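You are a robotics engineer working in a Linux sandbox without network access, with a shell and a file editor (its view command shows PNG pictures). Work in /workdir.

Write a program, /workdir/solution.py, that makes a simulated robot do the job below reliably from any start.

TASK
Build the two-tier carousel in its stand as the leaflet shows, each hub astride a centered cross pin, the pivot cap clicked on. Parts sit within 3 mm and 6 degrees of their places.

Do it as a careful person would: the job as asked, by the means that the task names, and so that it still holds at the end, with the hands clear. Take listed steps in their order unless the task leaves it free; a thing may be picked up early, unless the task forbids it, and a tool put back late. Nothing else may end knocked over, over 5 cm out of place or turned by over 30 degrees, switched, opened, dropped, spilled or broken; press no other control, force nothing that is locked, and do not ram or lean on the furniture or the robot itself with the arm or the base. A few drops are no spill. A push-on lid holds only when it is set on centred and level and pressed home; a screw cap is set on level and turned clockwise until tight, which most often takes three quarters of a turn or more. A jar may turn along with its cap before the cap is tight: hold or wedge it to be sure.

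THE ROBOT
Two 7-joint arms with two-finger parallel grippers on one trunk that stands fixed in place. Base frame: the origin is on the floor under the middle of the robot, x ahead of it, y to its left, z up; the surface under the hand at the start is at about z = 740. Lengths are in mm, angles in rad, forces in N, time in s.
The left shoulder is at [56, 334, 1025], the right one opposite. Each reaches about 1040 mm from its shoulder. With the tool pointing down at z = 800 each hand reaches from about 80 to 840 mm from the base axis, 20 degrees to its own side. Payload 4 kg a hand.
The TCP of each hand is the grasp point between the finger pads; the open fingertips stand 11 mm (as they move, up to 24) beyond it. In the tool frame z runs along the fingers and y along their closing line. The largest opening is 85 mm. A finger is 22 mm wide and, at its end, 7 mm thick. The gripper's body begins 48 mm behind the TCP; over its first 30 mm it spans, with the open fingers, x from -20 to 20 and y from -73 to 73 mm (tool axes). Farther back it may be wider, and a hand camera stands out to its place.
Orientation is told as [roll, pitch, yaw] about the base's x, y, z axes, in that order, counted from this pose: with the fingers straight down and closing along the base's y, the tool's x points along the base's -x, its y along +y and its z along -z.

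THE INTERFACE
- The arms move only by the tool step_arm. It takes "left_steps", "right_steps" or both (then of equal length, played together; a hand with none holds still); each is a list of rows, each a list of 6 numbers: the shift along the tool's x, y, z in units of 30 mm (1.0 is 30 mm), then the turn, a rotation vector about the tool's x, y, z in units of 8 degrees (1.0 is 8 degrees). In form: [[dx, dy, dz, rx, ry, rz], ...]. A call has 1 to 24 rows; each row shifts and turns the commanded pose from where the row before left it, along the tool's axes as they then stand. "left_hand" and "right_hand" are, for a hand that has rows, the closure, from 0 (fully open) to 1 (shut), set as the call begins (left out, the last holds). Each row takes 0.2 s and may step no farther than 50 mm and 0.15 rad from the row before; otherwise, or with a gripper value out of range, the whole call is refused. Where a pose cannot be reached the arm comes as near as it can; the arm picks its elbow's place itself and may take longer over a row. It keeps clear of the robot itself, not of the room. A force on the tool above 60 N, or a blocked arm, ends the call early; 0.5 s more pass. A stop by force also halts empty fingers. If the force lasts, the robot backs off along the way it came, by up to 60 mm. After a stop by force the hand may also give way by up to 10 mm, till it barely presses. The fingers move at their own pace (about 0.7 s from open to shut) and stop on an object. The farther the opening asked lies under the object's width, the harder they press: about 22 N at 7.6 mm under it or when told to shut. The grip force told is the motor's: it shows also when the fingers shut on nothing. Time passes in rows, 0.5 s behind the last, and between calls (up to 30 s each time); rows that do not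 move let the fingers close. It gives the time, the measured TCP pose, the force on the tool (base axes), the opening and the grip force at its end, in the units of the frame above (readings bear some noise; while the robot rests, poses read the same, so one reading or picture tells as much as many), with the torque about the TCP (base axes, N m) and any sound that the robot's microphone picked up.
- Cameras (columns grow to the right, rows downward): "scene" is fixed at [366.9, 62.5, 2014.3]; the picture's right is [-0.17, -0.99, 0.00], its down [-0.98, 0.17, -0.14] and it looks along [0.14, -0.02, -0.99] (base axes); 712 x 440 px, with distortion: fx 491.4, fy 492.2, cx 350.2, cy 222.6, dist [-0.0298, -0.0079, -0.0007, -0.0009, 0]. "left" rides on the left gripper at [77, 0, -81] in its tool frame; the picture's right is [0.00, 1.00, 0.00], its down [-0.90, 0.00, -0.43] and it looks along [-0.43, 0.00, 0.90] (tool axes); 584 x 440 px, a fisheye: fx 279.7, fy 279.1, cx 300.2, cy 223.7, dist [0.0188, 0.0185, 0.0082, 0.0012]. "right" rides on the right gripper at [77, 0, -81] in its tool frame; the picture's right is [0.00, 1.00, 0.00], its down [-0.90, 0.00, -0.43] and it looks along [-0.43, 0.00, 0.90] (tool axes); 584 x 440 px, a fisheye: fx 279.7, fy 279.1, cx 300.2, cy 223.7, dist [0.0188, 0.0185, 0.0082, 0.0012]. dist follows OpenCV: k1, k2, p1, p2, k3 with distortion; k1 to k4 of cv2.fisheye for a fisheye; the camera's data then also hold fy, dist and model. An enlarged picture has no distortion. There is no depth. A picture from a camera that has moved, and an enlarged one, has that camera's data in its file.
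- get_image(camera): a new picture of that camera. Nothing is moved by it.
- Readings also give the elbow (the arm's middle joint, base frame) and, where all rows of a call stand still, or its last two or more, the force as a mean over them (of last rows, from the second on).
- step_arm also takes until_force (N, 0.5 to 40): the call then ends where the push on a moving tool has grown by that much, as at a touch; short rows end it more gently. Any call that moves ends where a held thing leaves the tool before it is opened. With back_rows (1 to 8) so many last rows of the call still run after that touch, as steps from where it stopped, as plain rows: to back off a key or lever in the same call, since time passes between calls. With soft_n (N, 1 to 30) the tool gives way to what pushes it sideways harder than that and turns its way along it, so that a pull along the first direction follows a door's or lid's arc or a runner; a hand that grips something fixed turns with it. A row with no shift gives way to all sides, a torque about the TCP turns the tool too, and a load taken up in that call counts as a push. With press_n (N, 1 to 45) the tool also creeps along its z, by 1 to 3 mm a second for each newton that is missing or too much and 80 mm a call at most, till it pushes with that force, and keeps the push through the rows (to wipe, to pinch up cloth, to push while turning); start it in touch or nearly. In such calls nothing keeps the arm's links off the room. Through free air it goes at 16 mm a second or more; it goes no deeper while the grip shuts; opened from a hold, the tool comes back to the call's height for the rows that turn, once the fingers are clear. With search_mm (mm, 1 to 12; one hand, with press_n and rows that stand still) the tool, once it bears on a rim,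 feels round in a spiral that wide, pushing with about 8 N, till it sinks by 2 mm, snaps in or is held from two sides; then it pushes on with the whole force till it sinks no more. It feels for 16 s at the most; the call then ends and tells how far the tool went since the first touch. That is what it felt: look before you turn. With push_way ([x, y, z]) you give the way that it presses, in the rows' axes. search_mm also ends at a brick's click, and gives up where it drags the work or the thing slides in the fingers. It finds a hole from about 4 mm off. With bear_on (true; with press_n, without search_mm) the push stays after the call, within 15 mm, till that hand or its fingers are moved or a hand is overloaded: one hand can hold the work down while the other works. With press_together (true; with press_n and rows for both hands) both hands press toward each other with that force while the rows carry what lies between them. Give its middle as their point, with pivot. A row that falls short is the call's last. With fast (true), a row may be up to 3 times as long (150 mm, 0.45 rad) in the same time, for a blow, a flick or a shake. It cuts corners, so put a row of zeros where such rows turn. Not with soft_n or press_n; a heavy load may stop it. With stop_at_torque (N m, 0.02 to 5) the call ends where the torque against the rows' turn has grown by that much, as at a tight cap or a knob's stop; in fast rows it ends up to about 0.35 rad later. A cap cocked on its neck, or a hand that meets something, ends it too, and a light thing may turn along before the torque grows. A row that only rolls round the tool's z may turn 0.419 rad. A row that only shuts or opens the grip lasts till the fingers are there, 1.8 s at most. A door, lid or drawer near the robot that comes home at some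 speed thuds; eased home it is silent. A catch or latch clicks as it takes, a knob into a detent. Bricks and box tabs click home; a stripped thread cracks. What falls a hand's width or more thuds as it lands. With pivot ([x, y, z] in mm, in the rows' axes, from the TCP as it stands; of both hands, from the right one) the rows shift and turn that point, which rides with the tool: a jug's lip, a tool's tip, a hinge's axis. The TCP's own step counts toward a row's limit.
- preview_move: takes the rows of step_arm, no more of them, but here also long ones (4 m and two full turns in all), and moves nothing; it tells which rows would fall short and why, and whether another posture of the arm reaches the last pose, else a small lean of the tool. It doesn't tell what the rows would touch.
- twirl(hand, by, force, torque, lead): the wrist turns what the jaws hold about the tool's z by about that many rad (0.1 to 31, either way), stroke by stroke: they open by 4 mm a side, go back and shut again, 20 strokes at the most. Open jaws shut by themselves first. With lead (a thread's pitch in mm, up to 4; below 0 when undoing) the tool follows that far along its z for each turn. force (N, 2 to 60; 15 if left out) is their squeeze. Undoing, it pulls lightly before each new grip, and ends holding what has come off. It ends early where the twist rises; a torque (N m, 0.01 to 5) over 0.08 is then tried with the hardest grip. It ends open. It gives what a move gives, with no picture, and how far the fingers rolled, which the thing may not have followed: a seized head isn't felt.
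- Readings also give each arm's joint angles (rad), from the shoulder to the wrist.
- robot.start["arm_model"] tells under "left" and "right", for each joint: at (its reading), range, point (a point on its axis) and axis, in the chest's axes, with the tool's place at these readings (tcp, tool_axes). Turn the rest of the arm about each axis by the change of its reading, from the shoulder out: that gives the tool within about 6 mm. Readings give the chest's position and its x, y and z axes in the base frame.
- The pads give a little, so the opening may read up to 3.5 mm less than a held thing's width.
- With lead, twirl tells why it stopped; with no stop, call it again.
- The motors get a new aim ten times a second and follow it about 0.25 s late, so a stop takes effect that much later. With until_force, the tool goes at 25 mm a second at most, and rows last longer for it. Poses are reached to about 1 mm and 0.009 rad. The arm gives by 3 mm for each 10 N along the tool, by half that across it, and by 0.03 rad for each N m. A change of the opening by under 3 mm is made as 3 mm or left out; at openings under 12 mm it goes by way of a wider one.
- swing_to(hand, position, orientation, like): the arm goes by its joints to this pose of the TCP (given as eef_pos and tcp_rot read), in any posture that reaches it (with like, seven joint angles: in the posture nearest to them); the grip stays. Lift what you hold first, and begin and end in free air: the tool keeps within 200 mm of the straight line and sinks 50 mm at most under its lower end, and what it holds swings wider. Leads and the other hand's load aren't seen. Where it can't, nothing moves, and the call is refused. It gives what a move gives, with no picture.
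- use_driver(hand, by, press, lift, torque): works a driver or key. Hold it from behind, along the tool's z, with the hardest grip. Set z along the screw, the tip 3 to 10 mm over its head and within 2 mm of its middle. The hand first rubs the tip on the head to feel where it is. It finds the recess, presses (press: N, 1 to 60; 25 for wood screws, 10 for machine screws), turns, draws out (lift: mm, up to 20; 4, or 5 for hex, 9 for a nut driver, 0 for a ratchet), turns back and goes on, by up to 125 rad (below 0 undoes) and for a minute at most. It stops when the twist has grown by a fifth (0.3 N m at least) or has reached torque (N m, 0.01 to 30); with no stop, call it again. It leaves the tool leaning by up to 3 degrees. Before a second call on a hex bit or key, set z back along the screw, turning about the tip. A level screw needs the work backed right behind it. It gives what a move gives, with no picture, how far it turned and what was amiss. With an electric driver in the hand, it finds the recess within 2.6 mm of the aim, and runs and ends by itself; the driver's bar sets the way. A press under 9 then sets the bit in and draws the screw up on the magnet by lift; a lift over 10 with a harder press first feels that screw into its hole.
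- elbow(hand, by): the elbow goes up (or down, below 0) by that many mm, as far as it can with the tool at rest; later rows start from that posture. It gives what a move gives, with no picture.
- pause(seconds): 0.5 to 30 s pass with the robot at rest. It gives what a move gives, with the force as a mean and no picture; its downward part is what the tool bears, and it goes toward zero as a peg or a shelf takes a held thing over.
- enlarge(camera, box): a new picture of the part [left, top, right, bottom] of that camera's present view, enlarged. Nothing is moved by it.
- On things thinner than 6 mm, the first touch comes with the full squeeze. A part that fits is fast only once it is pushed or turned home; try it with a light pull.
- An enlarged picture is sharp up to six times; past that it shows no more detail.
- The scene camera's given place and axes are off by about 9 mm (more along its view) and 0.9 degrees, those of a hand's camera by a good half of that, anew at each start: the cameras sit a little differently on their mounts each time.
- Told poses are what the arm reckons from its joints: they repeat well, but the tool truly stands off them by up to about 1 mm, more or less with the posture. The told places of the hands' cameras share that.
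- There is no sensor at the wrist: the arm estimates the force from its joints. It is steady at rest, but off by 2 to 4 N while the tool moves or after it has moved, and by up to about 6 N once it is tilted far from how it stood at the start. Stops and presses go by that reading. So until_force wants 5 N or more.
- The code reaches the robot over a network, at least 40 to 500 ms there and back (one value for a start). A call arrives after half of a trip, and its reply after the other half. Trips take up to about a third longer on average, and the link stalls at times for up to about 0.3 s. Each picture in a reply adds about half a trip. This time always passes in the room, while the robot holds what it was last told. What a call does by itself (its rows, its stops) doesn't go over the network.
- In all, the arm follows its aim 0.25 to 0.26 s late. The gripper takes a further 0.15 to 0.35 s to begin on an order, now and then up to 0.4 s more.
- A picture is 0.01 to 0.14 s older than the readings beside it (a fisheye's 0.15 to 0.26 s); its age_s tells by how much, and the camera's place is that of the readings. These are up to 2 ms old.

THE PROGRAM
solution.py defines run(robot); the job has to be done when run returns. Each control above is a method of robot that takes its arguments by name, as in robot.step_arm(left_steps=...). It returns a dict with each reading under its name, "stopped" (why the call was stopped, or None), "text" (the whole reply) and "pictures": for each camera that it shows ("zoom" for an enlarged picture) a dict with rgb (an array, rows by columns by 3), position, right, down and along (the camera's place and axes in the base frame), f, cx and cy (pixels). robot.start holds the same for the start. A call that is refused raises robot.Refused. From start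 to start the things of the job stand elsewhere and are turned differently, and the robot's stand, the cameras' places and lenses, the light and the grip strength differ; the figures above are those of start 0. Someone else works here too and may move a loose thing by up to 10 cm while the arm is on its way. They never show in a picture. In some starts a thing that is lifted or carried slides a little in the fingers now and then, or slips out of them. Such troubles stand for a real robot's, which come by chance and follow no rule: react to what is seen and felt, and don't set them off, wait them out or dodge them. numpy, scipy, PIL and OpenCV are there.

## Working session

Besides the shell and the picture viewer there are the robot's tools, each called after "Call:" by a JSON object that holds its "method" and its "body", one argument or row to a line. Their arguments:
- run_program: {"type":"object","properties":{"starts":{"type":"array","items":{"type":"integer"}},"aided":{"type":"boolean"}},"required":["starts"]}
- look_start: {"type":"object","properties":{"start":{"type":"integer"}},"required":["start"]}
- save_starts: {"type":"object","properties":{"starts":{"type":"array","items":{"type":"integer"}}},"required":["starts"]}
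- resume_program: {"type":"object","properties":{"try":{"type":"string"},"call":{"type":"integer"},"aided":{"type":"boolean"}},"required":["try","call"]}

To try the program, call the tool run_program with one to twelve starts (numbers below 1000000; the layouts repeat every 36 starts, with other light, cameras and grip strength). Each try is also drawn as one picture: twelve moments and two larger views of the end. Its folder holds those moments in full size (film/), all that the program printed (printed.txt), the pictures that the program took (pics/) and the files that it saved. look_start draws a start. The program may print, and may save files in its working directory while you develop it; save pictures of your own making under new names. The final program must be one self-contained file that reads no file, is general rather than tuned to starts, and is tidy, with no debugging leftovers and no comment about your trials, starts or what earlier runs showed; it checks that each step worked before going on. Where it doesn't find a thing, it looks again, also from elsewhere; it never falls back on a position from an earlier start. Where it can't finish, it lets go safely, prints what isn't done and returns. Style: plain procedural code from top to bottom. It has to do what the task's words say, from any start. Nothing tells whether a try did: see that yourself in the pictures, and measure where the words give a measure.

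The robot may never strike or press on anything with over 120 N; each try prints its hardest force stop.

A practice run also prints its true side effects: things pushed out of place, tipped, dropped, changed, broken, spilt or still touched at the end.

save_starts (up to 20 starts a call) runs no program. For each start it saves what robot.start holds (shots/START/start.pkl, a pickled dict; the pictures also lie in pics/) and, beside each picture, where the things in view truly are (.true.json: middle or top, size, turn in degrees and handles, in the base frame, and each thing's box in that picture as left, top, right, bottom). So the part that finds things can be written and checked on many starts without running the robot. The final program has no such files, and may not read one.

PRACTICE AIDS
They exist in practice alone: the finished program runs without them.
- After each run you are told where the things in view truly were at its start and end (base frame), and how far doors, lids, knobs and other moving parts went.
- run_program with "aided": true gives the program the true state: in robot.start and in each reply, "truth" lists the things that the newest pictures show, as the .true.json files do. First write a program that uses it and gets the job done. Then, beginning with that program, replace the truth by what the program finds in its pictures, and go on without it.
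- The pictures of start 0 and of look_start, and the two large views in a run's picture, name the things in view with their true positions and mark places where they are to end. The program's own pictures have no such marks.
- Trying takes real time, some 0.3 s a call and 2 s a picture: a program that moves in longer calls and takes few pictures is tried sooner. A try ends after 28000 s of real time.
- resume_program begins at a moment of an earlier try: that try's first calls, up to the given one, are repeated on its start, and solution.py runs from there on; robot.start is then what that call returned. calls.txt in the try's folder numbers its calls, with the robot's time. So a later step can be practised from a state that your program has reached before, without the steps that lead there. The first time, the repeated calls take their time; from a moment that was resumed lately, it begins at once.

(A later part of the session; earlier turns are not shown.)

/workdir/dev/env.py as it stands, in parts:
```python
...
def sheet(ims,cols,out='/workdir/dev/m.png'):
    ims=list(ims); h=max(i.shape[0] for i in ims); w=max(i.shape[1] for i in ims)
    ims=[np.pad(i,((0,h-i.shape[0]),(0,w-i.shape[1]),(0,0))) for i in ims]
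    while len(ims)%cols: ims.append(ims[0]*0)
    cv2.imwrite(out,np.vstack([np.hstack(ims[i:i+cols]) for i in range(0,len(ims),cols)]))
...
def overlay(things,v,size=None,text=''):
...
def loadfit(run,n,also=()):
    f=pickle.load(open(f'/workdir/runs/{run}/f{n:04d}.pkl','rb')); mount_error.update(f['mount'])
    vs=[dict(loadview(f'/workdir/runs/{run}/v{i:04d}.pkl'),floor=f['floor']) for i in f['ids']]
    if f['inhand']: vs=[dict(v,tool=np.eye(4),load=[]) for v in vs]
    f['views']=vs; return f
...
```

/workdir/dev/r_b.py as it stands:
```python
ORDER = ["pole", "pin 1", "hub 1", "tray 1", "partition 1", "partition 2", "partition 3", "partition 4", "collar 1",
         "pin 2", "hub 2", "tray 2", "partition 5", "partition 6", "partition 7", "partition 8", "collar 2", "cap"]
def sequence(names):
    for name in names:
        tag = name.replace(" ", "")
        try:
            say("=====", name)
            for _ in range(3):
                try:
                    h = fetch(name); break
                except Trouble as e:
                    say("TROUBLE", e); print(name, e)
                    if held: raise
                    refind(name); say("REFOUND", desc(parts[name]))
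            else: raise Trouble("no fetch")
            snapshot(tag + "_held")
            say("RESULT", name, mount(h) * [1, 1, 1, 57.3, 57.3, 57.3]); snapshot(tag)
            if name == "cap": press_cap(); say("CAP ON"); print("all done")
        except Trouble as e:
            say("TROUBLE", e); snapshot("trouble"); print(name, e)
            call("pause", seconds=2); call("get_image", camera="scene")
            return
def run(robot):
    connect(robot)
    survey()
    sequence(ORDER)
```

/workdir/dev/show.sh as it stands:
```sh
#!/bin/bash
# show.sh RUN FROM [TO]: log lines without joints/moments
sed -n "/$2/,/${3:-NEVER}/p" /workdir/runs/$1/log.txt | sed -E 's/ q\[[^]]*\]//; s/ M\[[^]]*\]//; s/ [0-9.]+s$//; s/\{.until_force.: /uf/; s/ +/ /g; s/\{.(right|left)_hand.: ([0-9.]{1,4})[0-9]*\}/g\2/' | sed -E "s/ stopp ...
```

Call:
{"method": "run_program", "body": {
  "starts": [1,3,4,5,6,7,9,10]
}}

```text
start 1: the program crashed; ended at 632 s after 407 calls; force stops 0; side effects: none; picture: runs/018_start1/film.png
truly, at the start (base frame, mm): carousel stand middle [489.0, -49.0, 768.0], turned 60.0 degrees; carousel pole middle [777.0, -365.0, 781.0], turned 0.0 degrees; cross pin middle [669.0, -543.0, 775.0], turned -90.0 degrees; tray hub middle [692.0, -248.0, 778.0], turned -90.0 degrees; carousel tray middle [420.0, 308.0, 753.0], turned -146.0 degrees; tray partition middle [714.0, 335.0, 771.0], turned 1.0 degrees; tray partition middle [715.0, 299.0, 771.0], turned 1.0 degrees; tray partition middle [716.0, 263.0, 771.0], turned 1.0 degrees; tray partition middle [716.0, 227.0, 771.0], turned 1.0 degrees; retaining collar middle [693.0, -395.0, 769.0], turned -90.0 degrees; cross pin middle [709.0, -543.0, 775.0], turned -90.0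 degrees; tray hub middle [692.0, -321.0, 778.0], turned -90.0 degrees; carousel tray middle [430.0, -444.0, 753.0], turned 125.0 degrees; tray partition middle [717.0, 191.0, 771.0], turned 1.0 degrees; tray partition middle [718.0, 155.0, 771.0], turned 1.0 degrees; tray partition middle [719.0, 119.0, 771.0], turned 1.0 degrees
truly, at the end (base frame, mm): carousel stand middle [488.0, -48.0, 768.0], turned 60.0 degrees; carousel pole middle [488.0, -48.0, 913.0], turned 60.0 degrees; cross pin middle [489.0, -48.0, 835.0], turned 60.0 degrees; tray hub middle [488.0, -48.0, 849.0], turned 151.0 degrees; carousel tray middle [488.0, -48.0, 860.0], turned -119.0 degrees; tray partition middle [447.0, -118.0, 876.0], turned -119.0 degrees; tray partition middle [715.0, 299.0, 771.0], turned 1.0 degrees; tray partition middle [716.0, 263.0, 771.0], turned 1.0 degrees; tray partition middle [716.0, 227.0, 771.0], turned 1.0 degrees; retaining collar middle [693.0, -395.0, 769.0], turned -90.0 degrees; cross pin middle [709.0, -543.0, 775.0], turned -90.0 degrees; tray hub middle [692.0, -321.0, 778.0], turned -90.0 degrees; carousel tray middle [430.0, -444.0, 753.0], turned 125.0 degrees; tray partition middle [717.0, 191.0, 771.0], turned 1.0 degrees; tray partition middle [718.0, 155.0, 771.0], turned 1.0 degrees; tray partition middle [719.0, 119.0, 771.0], turned 1.0 degrees
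partition 1 the partition 1 is not seen in its place
Traceback (most recent call last):
  File "solution.py", line 1233, in sequence
    say("RESULT", name, mount(h) * [1, 1, 1, 57.3, 57.3, 57.3]); snapshot(tag)
                        ~~~~~^^^
  File "solution.py", line 1101, in mount
    return inspect(hand, name)
  File "solution.py", line 1109, in inspect
    raise Trouble("the %s is not seen in its place" % name)
<run_path>.Trouble: the partition 1 is not seen in its place

During handling of the above exception, another exception occurred:

Traceback (most recent call last):
  File "solution.py", line 1242, in run
    sequence(ORDER)
    ~~~~~~~~^^^^^^^
  File "solution.py", line 1237, in sequence
    call("pause", seconds=2); call("get_image", camera="scene")
                              ~~~~^^^^^^^^^^^^^^^^^^^^^^^^^^^^^
  File "solution.py", line 1179, in call
    say(f"  #{_DEV['n']} t{now['time']:.0f} {control[:5]} {h[0]} n{len(a.get(h + '_steps', []))} {o or ''} p{now[h+'_eef_pos']} F{now[h+'_force']} M{now[h+'_moment']} w{now[h+'_width']} q{np.round(joints(h),2)}", r or "", now.get("sound", "") or "")
                                                                                                             ~~~^^^^^^^^^^^^^^
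KeyError: 'scene_eef_pos'

start 3: the program crashed; ended at 740 s after 552 calls; force stops 0; side effects: none; picture: runs/018_start3/film.png
truly, at the start (base frame, mm): carousel stand middle [470.0, -72.0, 768.0], turned -153.0 degrees; carousel pole middle [836.0, -303.0, 781.0], turned -1.0 degrees; cross pin middle [722.0, -478.0, 775.0], turned -91.0 degrees; tray hub middle [754.0, -184.0, 778.0], turned -91.0 degrees; carousel tray middle [489.0, 381.0, 753.0], turned -100.0 degrees; tray partition middle [765.0, 386.0, 771.0], turned 0.0 degrees; tray partition middle [765.0, 350.0, 771.0], turned 0.0 degrees; tray partition middle [765.0, 314.0, 771.0], turned 0.0 degrees; tray partition middle [765.0, 278.0, 771.0], turned 0.0 degrees; retaining collar middle [751.0, -331.0, 769.0], turned -91.0 degrees; cross pin middle [762.0, -479.0, 775.0], turned -91.0 degrees; tray hub middle [752.0, -257.0, 778.0], turned -91.0 degrees; carousel tray middle [496.0, -409.0, 753.0], turned 27.0 degrees; tray partition middle [765.0, 242.0, 771.0], turned 0.0 degrees; tray partition middle [765.0, 206.0, 771.0], turned 0.0 degrees; tray partition middle [765.0, 170.0, 771.0], turned 0.0 degrees
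truly, at the end (base frame, mm): carousel stand middle [469.0, -71.0, 768.0], turned -153.0 degrees; carousel pole middle [469.0, -72.0, 913.0], turned 27.0 degrees; cross pin middle [470.0, -71.0, 835.0], turned 28.0 degrees; tray hub middle [469.0, -71.0, 849.0], turned -62.0 degrees; carousel tray middle [469.0, -71.0, 860.0], turned -152.0 degrees; tray partition middle [539.0, -34.0, 876.0], turned -152.0 degrees; tray partition middle [397.0, -108.0, 876.0], turned 28.0 degrees; tray partition middle [432.0, -1.0, 875.0], turned -62.0 degrees; tray partition middle [506.0, -142.0, 878.0], turned -62.0 degrees; retaining collar middle [751.0, -331.0, 769.0], turned -91.0 degrees; cross pin middle [762.0, -479.0, 775.0], turned -91.0 degrees; tray hub middle [752.0, -257.0, 778.0], turned -91.0 degrees; carousel tray middle [496.0, -409.0, 753.0], turned 27.0 degrees; tray partition middle [765.0, 242.0, 771.0], turned 0.0 degrees; tray partition middle [765.0, 206.0, 771.0], turned 0.0 degrees; tray partition middle [765.0, 170.0, 771.0], turned 0.0 degrees
partition 4 the partition 4 is not seen in its place
Traceback (most recent call last):
  File "solution.py", line 1233, in sequence
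    say("RESULT", name, mount(h) * [1, 1, 1, 57.3, 57.3, 57.3]); snapshot(tag)
                        ~~~~~^^^
  File "solution.py", line 1101, in mount
    return inspect(hand, name)
  File "solution.py", line 1109, in inspect
    raise Trouble("the %s is not seen in its place" % name)
<run_path>.Trouble: the partition 4 is not seen in its place

During handling of the above exception, another exception occurred:

Traceback (most recent call last):
  File "solution.py", line 1242, in run
    sequence(ORDER)
    ~~~~~~~~^^^^^^^
  File "solution.py", line 1237, in sequence
    call("pause", seconds=2); call("get_image", camera="scene")
                              ~~~~^^^^^^^^^^^^^^^^^^^^^^^^^^^^^
  File "solution.py", line 1179, in call
    say(f"  #{_DEV['n']} t{now['time']:.0f} {control[:5]} {h[0]} n{len(a.get(h + '_steps', []))} {o or ''} p{now[h+'_eef_pos']} F{now[h+'_force']} M{now[h+'_moment']} w{now[h+'_width']} q{np.round(joints(h),2)}", r or "", now.get("sound", "") or "")
                                                                                                             ~~~^^^^^^^^^^^^^^
KeyError: 'scene_eef_pos'

start 4: the program crashed; ended at 224 s after 127 calls; force stops 0; side effects: none; picture: runs/018_start4/film.png
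truly, at the start (base frame, mm): carousel stand middle [505.0, -86.0, 768.0], turned 102.0 degrees; carousel pole middle [827.0, -340.0, 781.0], turned 3.0 degrees; cross pin middle [726.0, -523.0, 775.0], turned -87.0 degrees; tray hub middle [737.0, -227.0, 778.0], turned -87.0 degrees; carousel tray middle [495.0, 320.0, 753.0], turned -174.0 degrees; tray partition middle [765.0, 386.0, 771.0], turned 0.0 degrees; tray partition middle [765.0, 350.0, 771.0], turned 0.0 degrees; tray partition middle [765.0, 314.0, 771.0], turned 0.0 degrees; tray partition middle [765.0, 278.0, 771.0], turned 0.0 degrees; retaining collar middle [744.0, -374.0, 769.0], turned -87.0 degrees; cross pin middle [766.0, -521.0, 775.0], turned -87.0 degrees; tray hub middle [740.0, -300.0, 778.0], turned -87.0 degrees; carousel tray middle [493.0, -420.0, 753.0], turned 160.0 degrees; tray partition middle [765.0, 242.0, 771.0], turned 0.0 degrees; tray partition middle [765.0, 206.0, 771.0], turned 0.0 degrees; tray partition middle [765.0, 170.0, 771.0], turned 0.0 degrees
truly, at the end (base frame, mm): carousel stand middle [505.0, -86.0, 768.0], turned 102.0 degrees; carousel pole middle [827.0, -340.0, 781.0], turned 3.0 degrees; cross pin middle [726.0, -523.0, 775.0], turned -87.0 degrees; tray hub middle [737.0, -227.0, 778.0], turned -87.0 degrees; carousel tray middle [495.0, 320.0, 753.0], turned -174.0 degrees; tray partition middle [765.0, 386.0, 771.0], turned 0.0 degrees; tray partition middle [765.0, 350.0, 771.0], turned 0.0 degrees; tray partition middle [765.0, 314.0, 771.0], turned 0.0 degrees; tray partition middle [765.0, 278.0, 771.0], turned 0.0 degrees; retaining collar middle [744.0, -374.0, 769.0], turned -87.0 degrees; cross pin middle [766.0, -521.0,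 775.0], turned -87.0 degrees; tray hub middle [740.0, -300.0, 778.0], turned -87.0 degrees; carousel tray middle [493.0, -420.0, 753.0], turned 160.0 degrees; tray partition middle [765.0, 242.0, 771.0], turned 0.0 degrees; tray partition middle [765.0, 206.0, 771.0], turned 0.0 degrees; tray partition middle [765.0, 170.0, 771.0], turned 0.0 degrees
pole the fingers met something at the pole
pole neither hand can take the pole to its place
pole neither hand can take the pole to its place
pole no fetch
Traceback (most recent call last):
  File "solution.py", line 1231, in sequence
    else: raise Trouble("no fetch")
          ^^^^^^^^^^^^^^^^^^^^^^^^^
<run_path>.Trouble: no fetch

During handling of the above exception, another exception occurred:

Traceback (most recent call last):
  File "solution.py", line 1242, in run
    sequence(ORDER)
    ~~~~~~~~^^^^^^^
  File "solution.py", line 1237, in sequence
    call("pause", seconds=2); call("get_image", camera="scene")
                              ~~~~^^^^^^^^^^^^^^^^^^^^^^^^^^^^^
  File "solution.py", line 1179, in call
    say(f"  #{_DEV['n']} t{now['time']:.0f} {control[:5]} {h[0]} n{len(a.get(h + '_steps', []))} {o or ''} p{now[h+'_eef_pos']} F{now[h+'_force']} M{now[h+'_moment']} w{now[h+'_width']} q{np.round(joints(h),2)}", r or "", now.get("sound", "") or "")
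                                                                                                             ~~~^^^^^^^^^^^^^^
KeyError: 'scene_eef_pos'

start 5: the program crashed; ended at 538 s after 386 calls; force stops 0; side effects: none; picture: runs/018_start5/film.png
truly, at the start (base frame, mm): carousel stand middle [424.0, 64.0, 768.0], turned 91.0 degrees; carousel pole middle [775.0, -262.0, 781.0], turned 0.0 degrees; cross pin middle [665.0, -440.0, 775.0], turned -90.0 degrees; tray hub middle [690.0, -145.0, 778.0], turned -90.0 degrees; carousel tray middle [404.0, 404.0, 753.0], turned -37.0 degrees; tray partition middle [715.0, 436.0, 771.0], turned 0.0 degrees; tray partition middle [715.0, 400.0, 771.0], turned 0.0 degrees; tray partition middle [715.0, 364.0, 771.0], turned 0.0 degrees; tray partition middle [715.0, 328.0, 771.0], turned 0.0 degrees; retaining collar middle [690.0, -292.0, 769.0], turned -90.0 degrees; cross pin middle [705.0, -440.0, 775.0], turned -90.0 degrees; tray hub middle [690.0, -218.0, 778.0], turned -90.0 degrees; carousel tray middle [414.0, -407.0, 753.0], turned -109.0 degrees; tray partition middle [715.0, 292.0, 771.0], turned 0.0 degrees; tray partition middle [715.0, 256.0, 771.0], turned 0.0 degrees; tray partition middle [715.0, 220.0, 771.0], turned 0.0 degrees
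truly, at the end (base frame, mm): carousel stand middle [424.0, 65.0, 768.0], turned 90.0 degrees; carousel pole middle [423.0, 65.0, 913.0], turned 180.0 degrees; cross pin middle [424.0, 65.0, 835.0], turned 0.0 degrees; tray hub middle [423.0, 65.0, 849.0], turned -89.0 degrees; carousel tray middle [423.0, 66.0, 860.0], turned 91.0 degrees; tray partition middle [342.0, 66.0, 876.0], turned -179.0 degrees; tray partition middle [715.0, 400.0, 771.0], turned 0.0 degrees; tray partition middle [715.0, 364.0, 771.0], turned 0.0 degrees; tray partition middle [715.0, 328.0, 771.0], turned 0.0 degrees; retaining collar middle [690.0, -292.0, 769.0], turned -90.0 degrees; cross pin middle [705.0, -440.0, 775.0], turned -90.0 degrees; tray hub middle [690.0, -218.0, 778.0], turned -90.0 degrees; carousel tray middle [414.0, -407.0, 753.0], turned -109.0 degrees; tray partition middle [715.0, 292.0, 771.0], turned 0.0 degrees; tray partition middle [715.0, 256.0, 771.0], turned 0.0 degrees; tray partition middle [715.0, 220.0, 771.0], turned 0.0 degrees
partition 1 the partition 1 is not seen in its place
Traceback (most recent call last):
  File "solution.py", line 1233, in sequence
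    say("RESULT", name, mount(h) * [1, 1, 1, 57.3, 57.3, 57.3]); snapshot(tag)
                        ~~~~~^^^
  File "solution.py", line 1101, in mount
    return inspect(hand, name)
  File "solution.py", line 1109, in inspect
    raise Trouble("the %s is not seen in its place" % name)
<run_path>.Trouble: the partition 1 is not seen in its place

During handling of the above exception, another exception occurred:

Traceback (most recent call last):
  File "solution.py", line 1242, in run
    sequence(ORDER)
    ~~~~~~~~^^^^^^^
  File "solution.py", line 1237, in sequence
    call("pause", seconds=2); call("get_image", camera="scene")
                              ~~~~^^^^^^^^^^^^^^^^^^^^^^^^^^^^^
  File "solution.py", line 1179, in call
    say(f"  #{_DEV['n']} t{now['time']:.0f} {control[:5]} {h[0]} n{len(a.get(h + '_steps', []))} {o or ''} p{now[h+'_eef_pos']} F{now[h+'_force']} M{now[h+'_moment']} w{now[h+'_width']} q{np.round(joints(h),2)}", r or "", now.get("sound", "") or "")
                                                                                                             ~~~^^^^^^^^^^^^^^
KeyError: 'scene_eef_pos'

start 6: the program crashed; ended at 677 s after 444 calls; force stops 0; side effects: none; picture: runs/018_start6/film.png
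truly, at the start (base frame, mm): carousel stand middle [517.0, 8.0, 768.0], turned 121.0 degrees; carousel pole middle [842.0, -210.0, 781.0], turned 0.0 degrees; cross pin middle [733.0, -388.0, 775.0], turned -90.0 degrees; tray hub middle [757.0, -93.0, 778.0], turned -90.0 degrees; carousel tray middle [510.0, 456.0, 753.0], turned 79.0 degrees; tray partition middle [775.0, 484.0, 771.0], turned 0.0 degrees; tray partition middle [775.0, 448.0, 771.0], turned 0.0 degrees; tray partition middle [775.0, 412.0, 771.0], turned 0.0 degrees; tray partition middle [775.0, 376.0, 771.0], turned 0.0 degrees; retaining collar middle [757.0, -240.0, 769.0], turned -90.0 degrees; cross pin middle [773.0, -388.0, 775.0], turned -90.0 degrees; tray hub middle [757.0, -166.0, 778.0], turned -90.0 degrees; carousel tray middle [504.0, -367.0, 753.0], turned 172.0 degrees; tray partition middle [775.0, 340.0, 771.0], turned 0.0 degrees; tray partition middle [775.0, 304.0, 771.0], turned 0.0 degrees; tray partition middle [775.0, 268.0, 771.0], turned 0.0 degrees
truly, at the end (base frame, mm): carousel stand middle [517.0, 8.0, 768.0], turned 121.0 degrees; carousel pole middle [517.0, 8.0, 913.0], turned 31.0 degrees; cross pin middle [518.0, 8.0, 835.0], turned 31.0 degrees; tray hub middle [518.0, 9.0, 849.0], turned -59.0 degrees; carousel tray middle [518.0, 9.0, 860.0], turned 31.0 degrees; tray partition middle [478.0, 77.0, 875.0], turned -59.0 degrees; tray partition middle [775.0, 448.0, 771.0], turned 0.0 degrees; tray partition middle [775.0, 412.0, 771.0], turned 0.0 degrees; tray partition middle [775.0, 376.0, 771.0], turned 0.0 degrees; retaining collar middle [757.0, -240.0, 769.0], turned -90.0 degrees; cross pin middle [773.0, -388.0, 775.0], turned -90.0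 degrees; tray hub middle [757.0, -166.0, 778.0], turned -90.0 degrees; carousel tray middle [504.0, -367.0, 753.0], turned 172.0 degrees; tray partition middle [775.0, 340.0, 771.0], turned 0.0 degrees; tray partition middle [775.0, 304.0, 771.0], turned 0.0 degrees; tray partition middle [775.0, 268.0, 771.0], turned 0.0 degrees
partition 2 the fingers met something at the partition 2
partition 2 the fingers met something at the partition 2
partition 2 the fingers met something at the partition 2
partition 2 no fetch
Traceback (most recent call last):
  File "solution.py", line 1231, in sequence
    else: raise Trouble("no fetch")
          ^^^^^^^^^^^^^^^^^^^^^^^^^
<run_path>.Trouble: no fetch

During handling of the above exception, another exception occurred:

Traceback (most recent call last):
  File "solution.py", line 1242, in run
    sequence(ORDER)
    ~~~~~~~~^^^^^^^
  File "solution.py", line 1237, in sequence
    call("pause", seconds=2); call("get_image", camera="scene")
                              ~~~~^^^^^^^^^^^^^^^^^^^^^^^^^^^^^
  File "solution.py", line 1179, in call
    say(f"  #{_DEV['n']} t{now['time']:.0f} {control[:5]} {h[0]} n{len(a.get(h + '_steps', []))} {o or ''} p{now[h+'_eef_pos']} F{now[h+'_force']} M{now[h+'_moment']} w{now[h+'_width']} q{np.round(joints(h),2)}", r or "", now.get("sound", "") or "")
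                                                                                                             ~~~^^^^^^^^^^^^^^
KeyError: 'scene_eef_pos'

start 7: the program crashed; ended at 564 s after 399 calls; force stops 0; side effects: car fin2 is still touched; picture: runs/018_start7/film.png
truly, at the start (base frame, mm): carousel stand middle [414.0, -157.0, 768.0], turned 81.0 degrees; carousel pole middle [780.0, -404.0, 781.0], turned -2.0 degrees; cross pin middle [664.0, -577.0, 775.0], turned -92.0 degrees; tray hub middle [700.0, -283.0, 778.0], turned -92.0 degrees; carousel tray middle [439.0, 162.0, 753.0], turned 165.0 degrees; tray partition middle [733.0, 285.0, 771.0], turned -5.0 degrees; tray partition middle [730.0, 249.0, 771.0], turned -5.0 degrees; tray partition middle [727.0, 213.0, 771.0], turned -5.0 degrees; tray partition middle [724.0, 178.0, 771.0], turned -5.0 degrees; retaining collar middle [694.0, -430.0, 769.0], turned -92.0 degrees; cross pin middle [704.0, -579.0, 775.0], turned -92.0 degrees; tray hub middle [697.0, -356.0, 778.0], turned -92.0 degrees; carousel tray middle [462.0, -492.0, 753.0], turned -101.0 degrees; tray partition middle [721.0, 142.0, 771.0], turned -5.0 degrees; tray partition middle [718.0, 106.0, 771.0], turned -5.0 degrees; tray partition middle [716.0, 70.0, 771.0], turned -5.0 degrees
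truly, at the end (base frame, mm): carousel stand middle [415.0, -158.0, 768.0], turned 81.0 degrees; carousel pole middle [416.0, -158.0, 913.0], turned -9.0 degrees; tray hub middle [416.0, -158.0, 849.0], turned -99.0 degrees; carousel tray middle [416.0, -158.0, 860.0], turned 171.0 degrees; tray partition middle [428.0, -77.0, 874.0], turned 81.0 degrees; tray partition middle [730.0, 249.0, 851.0], turned -5.0 degrees; tray partition middle [727.0, 213.0, 771.0], turned -5.0 degrees; tray partition middle [724.0, 178.0, 771.0], turned -5.0 degrees; retaining collar middle [694.0, -430.0, 769.0], turned -92.0 degrees; cross pin middle [704.0, -579.0, 775.0], turned -92.0 degrees; tray hub middle [697.0, -356.0, 778.0], turned -92.0 degrees; carousel tray middle [462.0, -492.0, 753.0], turned -101.0 degrees; tray partition middle [721.0, 142.0, 771.0], turned -5.0 degrees; tray partition middle [718.0, 106.0, 771.0], turned -5.0 degrees; tray partition middle [716.0, 70.0, 771.0], turned -5.0 degrees; tray partition middle [713.0, 34.0, 771.0], turned -5.0 degrees
partition 2 there is no free way for the left arm
Traceback (most recent call last):
  File "solution.py", line 1233, in sequence
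    say("RESULT", name, mount(h) * [1, 1, 1, 57.3, 57.3, 57.3]); snapshot(tag)
                        ~~~~~^^^
  File "solution.py", line 1079, in mount
    chosen[name] = begin(hand, [placing_way(kind, parts[base] @ seat, in_hand, gates) for seat in seats])
                   ~~~~~^^^^^^^^^^^^^^^^^^^^^^^^^^^^^^^^^^^^^^^^^^^^^^^^^^^^^^^^^^^^^^^^^^^^^^^^^^^^^^^^^
  File "solution.py", line 590, in begin
    travel(hand, ways[best][0], q[best])
    ~~~~~~^^^^^^^^^^^^^^^^^^^^^^^^^^^^^^
  File "solution.py", line 579, in travel
    for node in route(hand, posture)[:-1]:
                ~~~~~^^^^^^^^^^^^^^^
  File "solution.py", line 541, in route
    raise Trouble("there is no free way for the %s arm" % hand)
<run_path>.Trouble: there is no free way for the left arm

During handling of the above exception, another exception occurred:

Traceback (most recent call last):
  File "solution.py", line 1242, in run
    sequence(ORDER)
    ~~~~~~~~^^^^^^^
  File "solution.py", line 1237, in sequence
    call("pause", seconds=2); call("get_image", camera="scene")
                              ~~~~^^^^^^^^^^^^^^^^^^^^^^^^^^^^^
  File "solution.py", line 1179, in call
    say(f"  #{_DEV['n']} t{now['time']:.0f} {control[:5]} {h[0]} n{len(a.get(h + '_steps', []))} {o or ''} p{now[h+'_eef_pos']} F{now[h+'_force']} M{now[h+'_moment']} w{now[h+'_width']} q{np.round(joints(h),2)}", r or "", now.get("sound", "") or "")
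                                                                                                             ~~~^^^^^^^^^^^^^^
KeyError: 'scene_eef_pos'

start 9: the program crashed; ended at 642 s after 429 calls; force stops 0; side effects: car tray1 is still touched; picture: runs/018_start9/film.png
truly, at the start (base frame, mm): carousel stand middle [344.0, -154.0, 768.0], turned -124.0 degrees; carousel pole middle [671.0, -442.0, 781.0], turned 0.0 degrees; cross pin middle [560.0, -620.0, 775.0], turned -90.0 degrees; tray hub middle [586.0, -325.0, 778.0], turned -90.0 degrees; carousel tray middle [366.0, 251.0, 753.0], turned 176.0 degrees; tray partition middle [625.0, 283.0, 771.0], turned -3.0 degrees; tray partition middle [624.0, 247.0, 771.0], turned -3.0 degrees; tray partition middle [622.0, 211.0, 771.0], turned -3.0 degrees; tray partition middle [621.0, 175.0, 771.0], turned -3.0 degrees; retaining collar middle [586.0, -472.0, 769.0], turned -90.0 degrees; cross pin middle [600.0, -620.0, 775.0], turned -90.0 degrees; tray hub middle [586.0, -398.0, 778.0], turned -90.0 degrees; carousel tray middle [325.0, -563.0, 753.0], turned 156.0 degrees; tray partition middle [619.0, 139.0, 771.0], turned -3.0 degrees; tray partition middle [617.0, 103.0, 771.0], turned -3.0 degrees; tray partition middle [616.0, 67.0, 771.0], turned -3.0 degrees
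truly, at the end (base frame, mm): carousel stand middle [351.0, -153.0, 768.0], turned -124.0 degrees; carousel pole middle [351.0, -153.0, 913.0], turned -124.0 degrees; cross pin middle [350.0, -154.0, 835.0], turned -124.0 degrees; tray hub middle [351.0, -154.0, 850.0], turned -34.0 degrees; carousel tray middle [350.0, -157.0, 887.0], turned -35.0 degrees; tray partition middle [625.0, 283.0, 771.0], turned -3.0 degrees; tray partition middle [624.0, 247.0, 771.0], turned -3.0 degrees; tray partition middle [622.0, 211.0, 771.0], turned -3.0 degrees; tray partition middle [621.0, 175.0, 771.0], turned -3.0 degrees; retaining collar middle [586.0, -472.0, 769.0], turned -90.0 degrees; cross pin middle [601.0, -620.0, 775.0], turned -90.0 degrees; tray hub middle [586.0, -398.0, 778.0], turned -90.0 degrees; carousel tray middle [325.0, -563.0, 753.0], turned 156.0 degrees; tray partition middle [619.0, 139.0, 771.0], turned -3.0 degrees; tray partition middle [617.0, 103.0, 771.0], turned -3.0 degrees; tray partition middle [616.0, 67.0, 771.0], turned -3.0 degrees
tray 1 the tray 1 does not go in
Traceback (most recent call last):
  File "solution.py", line 1233, in sequence
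    say("RESULT", name, mount(h) * [1, 1, 1, 57.3, 57.3, 57.3]); snapshot(tag)
                        ~~~~~^^^
  File "solution.py", line 1088, in mount
    enter(hand, gate)
    ~~~~~^^^^^^^^^^^^
  File "solution.py", line 1072, in enter
    raise Trouble("the %s does not go in" % name)
<run_path>.Trouble: the tray 1 does not go in

During handling of the above exception, another exception occurred:

Traceback (most recent call last):
  File "solution.py", line 1242, in run
    sequence(ORDER)
    ~~~~~~~~^^^^^^^
  File "solution.py", line 1237, in sequence
    call("pause", seconds=2); call("get_image", camera="scene")
                              ~~~~^^^^^^^^^^^^^^^^^^^^^^^^^^^^^
  File "solution.py", line 1179, in call
    say(f"  #{_DEV['n']} t{now['time']:.0f} {control[:5]} {h[0]} n{len(a.get(h + '_steps', []))} {o or ''} p{now[h+'_eef_pos']} F{now[h+'_force']} M{now[h+'_moment']} w{now[h+'_width']} q{np.round(joints(h),2)}", r or "", now.get("sound", "") or "")
                                                                                                             ~~~^^^^^^^^^^^^^^
KeyError: 'scene_eef_pos'

start 10: the program crashed; ended at 453 s after 308 calls; force stops 0; side effects: none; picture: runs/018_start10/film.png
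truly, at the start (base frame, mm): carousel stand middle [508.0, -75.0, 768.0], turned 68.0 degrees; carousel pole middle [825.0, -312.0, 781.0], turned 0.0 degrees; cross pin middle [715.0, -490.0, 775.0], turned -90.0 degrees; tray hub middle [740.0, -195.0, 778.0], turned -90.0 degrees; carousel tray middle [491.0, 281.0, 753.0], turned 0.0 degrees; tray partition middle [784.0, 382.0, 771.0], turned -5.0 degrees; tray partition middle [781.0, 346.0, 771.0], turned -5.0 degrees; tray partition middle [778.0, 310.0, 771.0], turned -5.0 degrees; tray partition middle [774.0, 274.0, 771.0], turned -5.0 degrees; retaining collar middle [740.0, -342.0, 769.0], turned -90.0 degrees; cross pin middle [755.0, -490.0, 775.0], turned -90.0 degrees; tray hub middle [740.0, -268.0, 778.0], turned -90.0 degrees; carousel tray middle [494.0, -466.0, 753.0], turned 68.0 degrees; tray partition middle [771.0, 238.0, 771.0], turned -5.0 degrees; tray partition middle [768.0, 202.0, 771.0], turned -5.0 degrees; tray partition middle [765.0, 167.0, 771.0], turned -5.0 degrees
truly, at the end (base frame, mm): carousel stand middle [508.0, -75.0, 768.0], turned 68.0 degrees; carousel pole middle [508.0, -75.0, 913.0], turned 158.0 degrees; tray hub middle [508.0, -75.0, 850.0], turned -112.0 degrees; carousel tray middle [492.0, 280.0, 753.0], turned 0.0 degrees; tray partition middle [784.0, 382.0, 771.0], turned -5.0 degrees; tray partition middle [781.0, 346.0, 771.0], turned -5.0 degrees; tray partition middle [778.0, 310.0, 771.0], turned -5.0 degrees; tray partition middle [774.0, 274.0, 771.0], turned -5.0 degrees; retaining collar middle [740.0, -342.0, 769.0], turned -90.0 degrees; cross pin middle [755.0, -490.0, 775.0], turned -90.0 degrees; tray hub middle [740.0, -268.0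, 778.0], turned -90.0 degrees; carousel tray middle [494.0, -466.0, 753.0], turned 68.0 degrees; tray partition middle [771.0, 238.0, 771.0], turned -5.0 degrees; tray partition middle [768.0, 202.0, 771.0], turned -5.0 degrees; tray partition middle [765.0, 167.0, 771.0], turned -5.0 degrees; tray partition middle [761.0, 131.0, 771.0], turned -5.0 degrees
tray 1 the tray 1 did not come up freely
tray 1 the tray 1 did not come up freely
Traceback (most recent call last):
  File "solution.py", line 1226, in sequence
    h = fetch(name); break
  File "solution.py", line 1014, in fetch
    raise Trouble("the %s did not come up freely" % name)
<run_path>.Trouble: the tray 1 did not come up freely

During handling of the above exception, another exception occurred:

Traceback (most recent call last):
  File "solution.py", line 1242, in run
    sequence(ORDER)
    ~~~~~~~~^^^^^^^
  File "solution.py", line 1237, in sequence
    call("pause", seconds=2); call("get_image", camera="scene")
                              ~~~~^^^^^^^^^^^^^^^^^^^^^^^^^^^^^
  File "solution.py", line 1179, in call
    say(f"  #{_DEV['n']} t{now['time']:.0f} {control[:5]} {h[0]} n{len(a.get(h + '_steps', []))} {o or ''} p{now[h+'_eef_pos']} F{now[h+'_force']} M{now[h+'_moment']} w{now[h+'_width']} q{np.round(joints(h),2)}", r or "", now.get("sound", "") or "")
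                                                                                                             ~~~^^^^^^^^^^^^^^
KeyError: 'scene_eef_pos'
```

```bash
cd /workdir; sed -i 's/; call("get_image", camera="scene")//' dev/r_b.py; for s in 1 3 5; do grep -e "fit[0-9]" runs/018_start$s/log.txt | tail -3 | cut -c1-150; done; cat > dev/t1.py <<'EOF'
exec(open('/workdir/dev/env.py').read())
ims=[]
for s in (1,3,5):
    n=int(sorted(glob.glob(f'/workdir/runs/018_start{s}/f0*.pkl'))[-1][-8:-4]); f=loadfit(f'018_start{s}',n)
    for v in f['views']: ims.append(overlay([(f['kind'],f['pose'],f['others'])],v,580,f"{s} fit{n} {f['support']:.2f}"))
sheet(ims[::2]+ims[1::2],3)
EOF
python3 dev/t1.py
```

```text
   fit69 tray v[395] s=0.48 d=[ 0.16 -0.17 -0.1   0.18  0.03  0.03] [488.59 -48.47 847.62] rpy [   0.72   -0.1  -119.5 ] 0.2s
   fit70 tray v[401, 404] s=0.31 d=[ 0.01  0.16  0.01 -0.34 -0.01 -0.72] [488.72 -48.56 847.63] rpy [   0.37   -0.1  -120.21] 0.4s
   fit71 partition v[401, 404] s=0.30 d=[ 1.6   0.04 -1.29  0.4  -0.06  0.21] [ 447.57 -118.62  876.8 ] rpy [   0.46   -0.18 -120.12] 0.3s
   fit106 tray v[540] s=0.40 d=[-0.17  0.02  0.06 -0.03  0.03  0.15] [470.03 -70.24 846.96] rpy [-1.32  0.02 27.49] 0.2s
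   fit107 tray v[546, 549] s=0.22 d=[-0.2  -0.01 -0.74  0.37  0.05 -0.46] [469.87 -70.36 846.22] rpy [-0.94  0.07 27.03] 0.6s
   fit108 partition v[546, 549] s=0.27 d=[-0.06 -1.29 -0.54 -0.34 -0.24 -0.49] [ 505.13 -140.84  878.54] rpy [ -0.3   -1.33 -63.42] 0.3s
   fit65 tray v[374] s=0.47 d=[ 0.15  0.13  0.05  0.01  0.01 -0.  ] [423.53  63.09 847.49] rpy [  -0.78   -0.06 -178.84] 0.2s
   fit66 tray v[380, 383] s=0.30 d=[-0.73 -0.19 -1.01  0.33  0.64 -0.75] [424.26  63.31 846.47] rpy [  -0.46    0.57 -179.59] 0.5s
   fit67 partition v[380, 383] s=0.29 d=[-1.81 -1.37 -0.12  0.43 -0.13 -0.56] [346.47  62.42 877.63] rpy [  -0.29   -0.03 -179.33] 0.2s
```

View /workdir/dev/m.png

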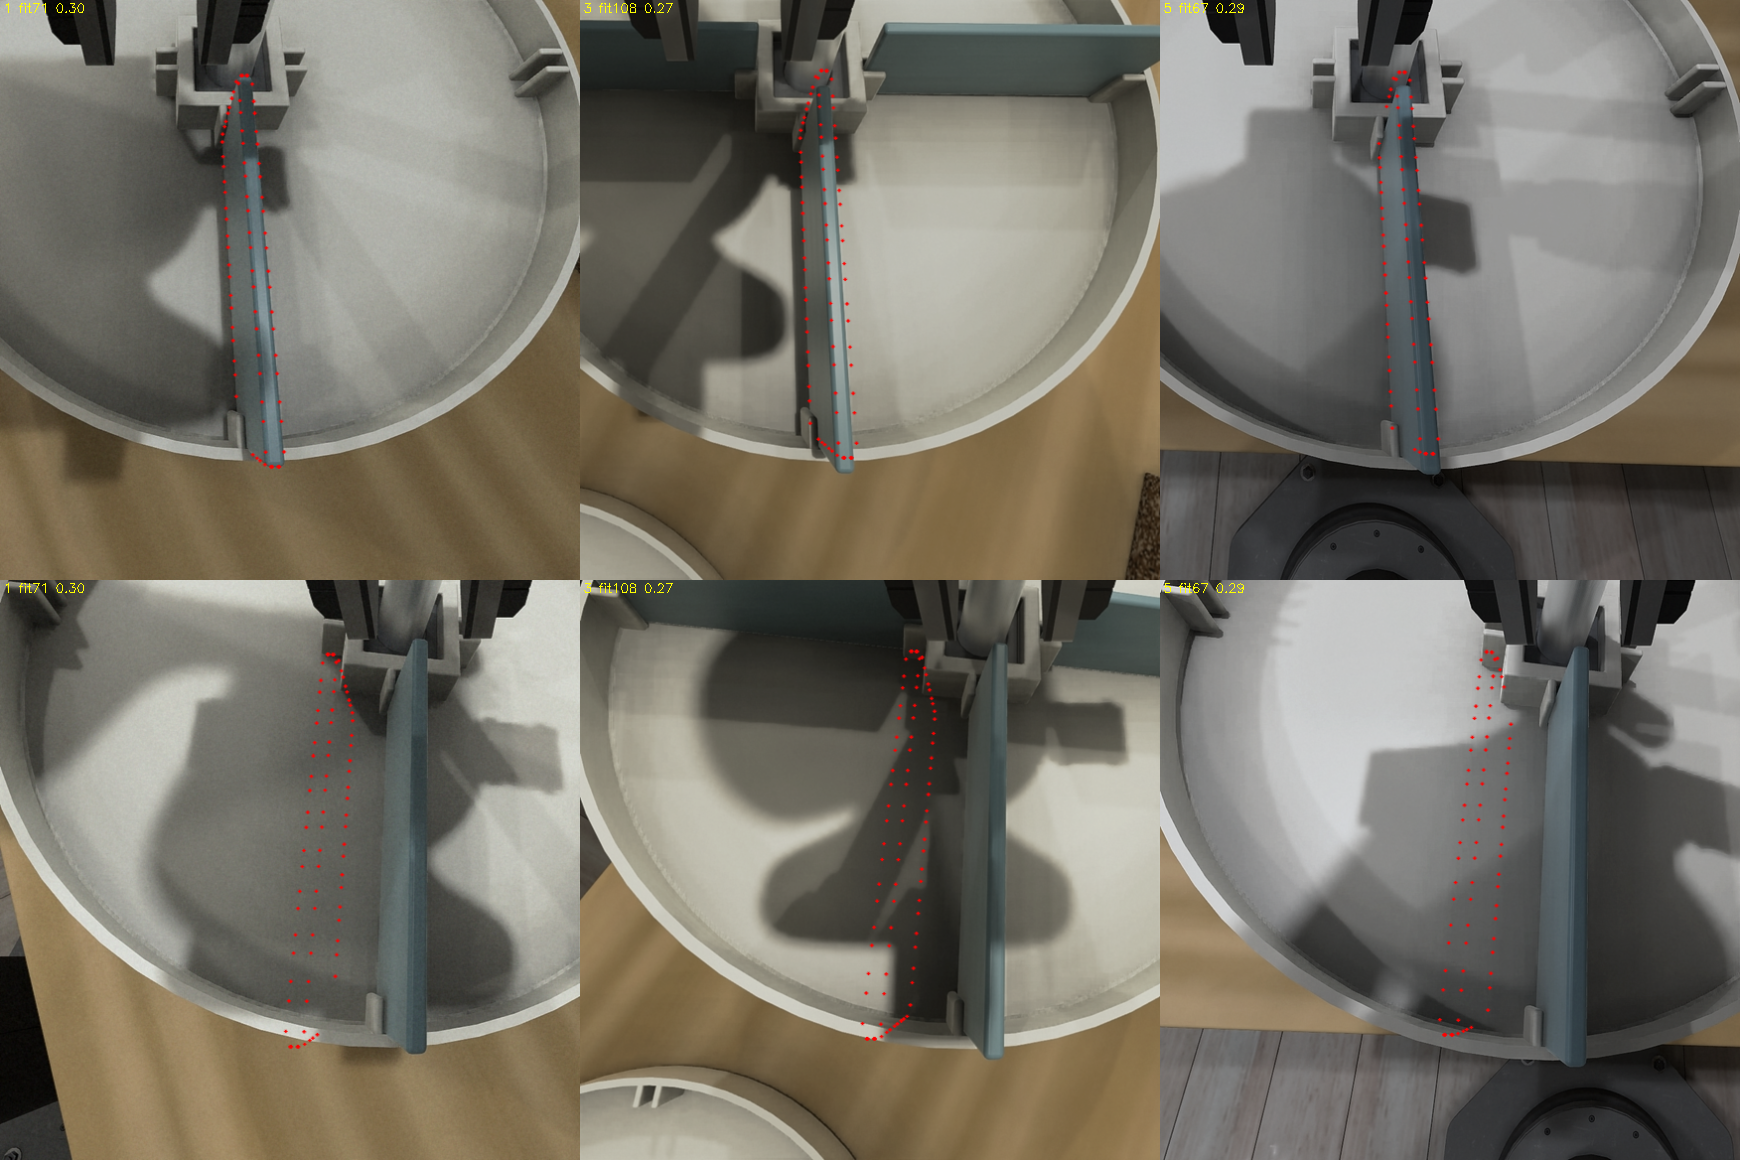

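```bash
cd /workdir; dev/show.sh 018_start4 "===== pole" | head -14;  grep -A8 "===== pole" runs/018_start4/log.txt | tail -1 | cut -c1-200; grep -B3 -m1 TROUBLE runs/018_start4/log.txt | cut -c1-250; echo; grep -B3 -m1 TROUBLE runs/018_start6/log.txt | cut -c1-250; echo; grep -B4 -m1 TROUBLE runs/018_start10/log.txt | cut -c1-300
```

```text
===== pole
 #97 t175 swing r n0 p[785.3, -348.9, 921.1] F[2.2, -0.7, 0.4] w85.2 
 #98 t179 swing r n0 p[822.1, -343.9, 847.9] F[1.2, -2.6, 1.2] w85.2 
 #99 t181 step_ r n1 g0.54 p[822.0, -343.7, 847.8] F[1.3, -2.8, 1.6] w39.6 
 #100 t183 step_ r n2 p[834.2, -342.4, 853.9] F[1.1, -2.4, 1.8] w39.6 
 text: right hand out of reach, approached as far as the arm can: row 2 (row 2: joint 4 at its end (1 is at the shoulder); short by 17.0 mm and 0.0 rad)
 #103 t186 step_ r n3 p[778.8, -345.2, 831.0] F[2.2, -1.9, 0.8] w39.6 
 #106 t189 step_ r n2 p[806.2, -344.0, 841.9] F[1.5, -2.8, 1.0] w39.6 
 fit1 pole v[102, 105] s=0.48 d=[-0.41 0.5 0.29 0.07 -0.15 0.44] [ 821.58 -223.39 781.78] rpy [90.06 -0.14 2.76]
 #107 t191 step_ r n5 uf7} p[806.7, -343.5, 817.6] F[1.6, -1.3, 2.2] w39.6 
 #108 t192 step_ r n1 g0.54 p[806.7, -343.5, 817.7] F[1.6, -1.3, 2.4] w39.6 
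 #109 t194 step_ r n3 p[806.7, -342.9, 872.8] F[2.2, -2.7, 1.6] w39.6 
TROUBLE the fingers met something at the pole
 #110 t199 swing r n0 p[766.9, -264.8, 930.0] F[0.8, -1.0, 1.3] w39.6 
  #104 pause miss [  0.69 -16.77   0.24  -0.32  -0.2    0.14] F [2.0, -2.0, 0.8]
  #107 t191 step_ r n5 {'until_force': 7} p[806.7, -343.5, 817.6] F[1.6, -1.3, 2.2] M[-0.15, 0.11, 0.33] w39.6 q[-0.39  1.37 -0.24  0.52 -0.65  1.33  2.31]  
  #108 t192 step_ r n1 {'right_hand': 0.5411764705882354} p[806.7, -343.5, 817.7] F[1.6, -1.3, 2.4] M[-0.16, 0.11, 0.33] w39.6 q[-0.39  1.37 -0.24  0.52 -0.65  1.33  2.31]  
  #109 t194 step_ r n3  p[806.7, -342.9, 872.8] F[2.2, -2.7, 1.6] M[0.19, 0.16, 0.25] w39.6 q[-0.39  1.3  -0.25  0.5  -0.64  1.39  2.24]  
TROUBLE the fingers met something at the pole

  #399 t588 step_ l n5 {'until_force': 7} p[730.7, 435.8, 824.6] F[0.5, 1.3, 2.0] M[-0.28, -0.08, 0.1] w20.9 q[ 0.    1.12  0.51  0.76 -0.47  1.34 -2.79]  
  #400 t589 step_ l n1 {'left_hand': 0.7529411764705882} p[730.6, 436.0, 824.4] F[0.5, 1.2, 2.0] M[-0.27, -0.06, 0.08] w20.9 q[ 0.    1.12  0.51  0.76 -0.47  1.34 -2.79]  
  #401 t590 step_ l n3  p[729.2, 436.3, 879.0] F[-0.1, 0.1, 0.0] M[-0.06, -0.17, -0.05] w20.9 q[-0.01  1.07  0.52  0.68 -0.46  1.46 -2.82]  
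TROUBLE the fingers met something at the partition 2

   fit50 tray v[303] s=0.56 d=[ 0.01 -0.21  0.24  0.2  -0.01 -0.01] [490.66 281.84 740.62] rpy [ 0.05 -0.17 90.52] 0.2s
  #304 t447 step_ l n1 {'left_hand': 0.388235294117647} p[490.4, 276.7, 767.7] F[-0.7, 2.9, -1.4] M[0.04, -0.11, -0.12] w62.1 q[0.59 0.96 0.08 1.65 0.64 1.06 0.56]  
  #305 t449 step_ l n7 {'until_force': 15} p[490.5, 277.2, 792.7] F[-0.8, 1.3, -5.4] M[0.16, -0.24, -0.44] w62.1 q[0.58 0.91 0.07 1.65 0.63 1.1  0.59]  
  #306 t450 step_ l n4  p[490.9, 277.1, 847.8] F[0.5, 1.2, -2.8] M[0.34, -0.07, -0.19] w52.4 q[0.58 0.8  0.06 1.64 0.62 1.2  0.66] stopped in row 4 (left hand): the held thing left the tool; the commanded pose is now the measured one 
TROUBLE the tray 1 did not come up freely
```

```bash
cd /workdir; dev/show.sh 018_start9 "SNAPSHOT tray1_held" | head -44
```

```text
SNAPSHOT tray1_held call 316
 #317 t502 swing l n0 p[268.9, 66.5, 1178.6] F[-1.8, -0.5, -5.6] w61.9 
 #318 t505 swing l n0 p[347.6, -150.7, 1123.8] F[-1.4, -0.1, -3.0] w61.9 
 fit51 tray INHAND v[320] s=0.54 d=[-0.1 0.06 0. -0. -0.3 -0.01] [14.42 0.06 23.41] rpy [-138.3 -0.01 90. ]
 #321 t508 step_ l n1 p[346.8, -150.5, 1113.8] F[-2.7, -1.4, -2.7] w61.9 
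 #322 t509 step_ l n1 p[346.7, -150.3, 1104.4] F[-3.2, -1.2, -3.2] w61.9 
 #324 t512 step_ l n7 uf7} p[346.7, -150.3, 1095.7] F[-2.4, -1.2, -2.7] w61.9 
 fit52 tray INHAND v[326] s=0.56 d=[-0.05 0.01 0.01 0.04 0.05 0. ] [14.46 0.09 23.35] rpy [-138.24 0.03 90.03]
 #327 t520 step_ l n24 uf10} p[347.2, -151.1, 977.3] F[-0.2, -0.1, -1.9] w61.9 
 #328 t523 step_ l n15 uf10} p[347.2, -150.6, 902.8] F[-1.5, -1.4, -3.3] w61.9 
 #329 t524 step_ l n2 p[347.1, -150.1, 902.4] F[-2.3, -0.7, -2.8] w61.9 
 #332 t528 step_ l n4 p[348.4, -150.9, 902.7] F[-1.9, -0.3, -3.8] w61.9 
 fit53 tray INHAND v[334] s=0.53 d=[-0.38 -0.1 -8. -0.03 -0.59 -0.1 ] [19.92 -0.02 29.21] rpy [-138.83 -0.06 90.08]
 fit54 pole v[331, 334] s=0.36 d=[-1.1 3.09 0. -0.69 -0.18 -0. ] [ 347.72 -155.61 795.78] rpy [ -0.52 -0.19 -123.31]
 #335 t531 step_ l n2 p[351.6, -152.4, 909.9] F[-2.1, -1.1, -2.2] w61.9 
 #336 t532 step_ l n1 p[351.9, -152.7, 904.0] F[-1.5, -1.0, -2.1] w61.9 
 #338 t535 step_ l n7 uf7} p[352.0, -152.5, 902.4] F[-1.3, -1.1, -1.4] w61.9 TOUCH6
 fit55 tray INHAND v[340] s=0.55 d=[-0.06 -0.01 0.08 -0.03 0.62 -0.02] [20.14 -0.05 28.9 ] rpy [-138.22 -0.09 90.07]
 fit56 pole v[340] s=0.35 d=[ 0. -0.13 -0. 0.02 0. 0. ] [ 347.61 -155.54 795.78] rpy [ -0.5 -0.19 -123.31]
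 #341 t538 step_ l n2 p[351.7, -152.5, 909.6] F[-1.3, -1.0, -3.9] w61.9 
 fit57 tray INHAND v[343] s=0.55 d=[-0. -0.02 0. -0. 0.02 -0.01] [20.15 -0.07 28.89] rpy [-138.2 -0.1 90.08]
 fit58 pole v[343] s=0.36 d=[-0. 0.06 0. -0. -0. -0. ] [ 347.66 -155.57 795.78] rpy [ -0.51 -0.19 -123.31]
 #344 t541 step_ l n1 p[351.4, -153.4, 903.7] F[-1.0, -1.0, -3.2] w61.9 
 #346 t545 step_ l n7 uf7} p[351.3, -153.3, 902.3] F[-1.4, -1.2, -2.3] w61.9 TOUCH6
 fit59 tray INHAND v[348] s=0.55 d=[-0.06 -0.01 0.03 0.01 0. -0.02] [20.18 -0.07 28.83] rpy [-138.2 -0.11 90.1 ]
 fit60 pole v[348] s=0.35 d=[-0.01 -0.09 -0. 0.01 -0. -0. ] [ 347.6 -155.52 795.78] rpy [ -0.49 -0.19 -123.31]
 #349 t548 step_ l n2 p[351.9, -153.1, 909.4] F[-1.3, -1.8, -3.3] w61.9 
 fit61 tray INHAND v[351] s=0.55 d=[-0. -0.01 -0.02 0. -0. -0.02] [20.19 -0.08 28.84] rpy [-138.2 -0.12 90.11]
 fit62 pole v[351] s=0.36 d=[-0.01 0. 0. 0. -0. -0. ] [ 347.6 -155.51 795.78] rpy [ -0.49 -0.2 -123.31]
 #352 t551 step_ l n1 p[352.4, -151.0, 904.3] F[-0.6, -2.1, -3.1] w61.9 
 #354 t554 step_ l n7 uf7} p[352.4, -151.8, 902.5] F[-0.5, -1.6, -1.5] w61.9 TOUCH6
 fit63 tray INHAND v[356] s=0.55 d=[ 0. 0.01 0.03 0. 0.01 -0.01] [20.18 -0.07 28.82] rpy [-138.19 -0.12 90.12]
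 fit64 pole v[356] s=0.37 d=[-0. 0.09 -0. -0.01 -0. -0. ] [ 347.68 -155.56 795.78] rpy [ -0.5 -0.2 -123.31]
 #357 t558 step_ l n2 p[352.2, -151.6, 908.2] F[-0.8, -2.2, -3.3] w61.9 
 fit65 tray INHAND v[359] s=0.55 d=[-0.02 -0. -0.01 0.02 0.03 -0. ] [20.21 -0.06 28.8 ] rpy [-138.16 -0.11 90.13]
 fit66 pole v[359] s=0.35 d=[-0.01 -0.02 0. 0.01 -0. -0. ] [ 347.66 -155.54 795.78] rpy [ -0.49 -0.2 -123.31]
 #360 t561 step_ l n1 p[350.7, -151.9, 903.3] F[-0.5, -2.3, -2.9] w61.9 
 #362 t563 step_ l n1 p[351.5, -152.9, 904.6] F[-1.0, -2.2, -3.2] w61.9 
 #364 t566 step_ l n7 uf7} p[351.4, -153.0, 902.5] F[-0.8, -1.2, -1.8] w61.9 TOUCH6
 fit67 tray INHAND v[366] s=0.55 d=[-0.03 -0. 0. -0. -0.01 -0.01] [20.23 -0.06 28.79] rpy [-138.17 -0.12 90.14]
 fit68 pole v[366] s=0.38 d=[ 0.01 0.08 -0. -0.01 0. 0. ] [ 347.73 -155.59 795.78] rpy [ -0.49 -0.2 -123.31]
 #367 t569 step_ l n2 p[351.9, -152.6, 909.1] F[-1.7, -0.9, -4.0] w61.9 
 fit69 tray INHAND v[369] s=0.54 d=[-0.01 -0.01 -0.01 -0. 0.01 -0.01] [20.24 -0.07 28.79] rpy [-138.16 -0.13 90.15]
 fit70 pole v[369] s=0.36 d=[ 0.01 0.04 0. -0. 0. 0. ] [ 347.76 -155.62 795.78] rpy [ -0.49 -0.2 -123.31]
```

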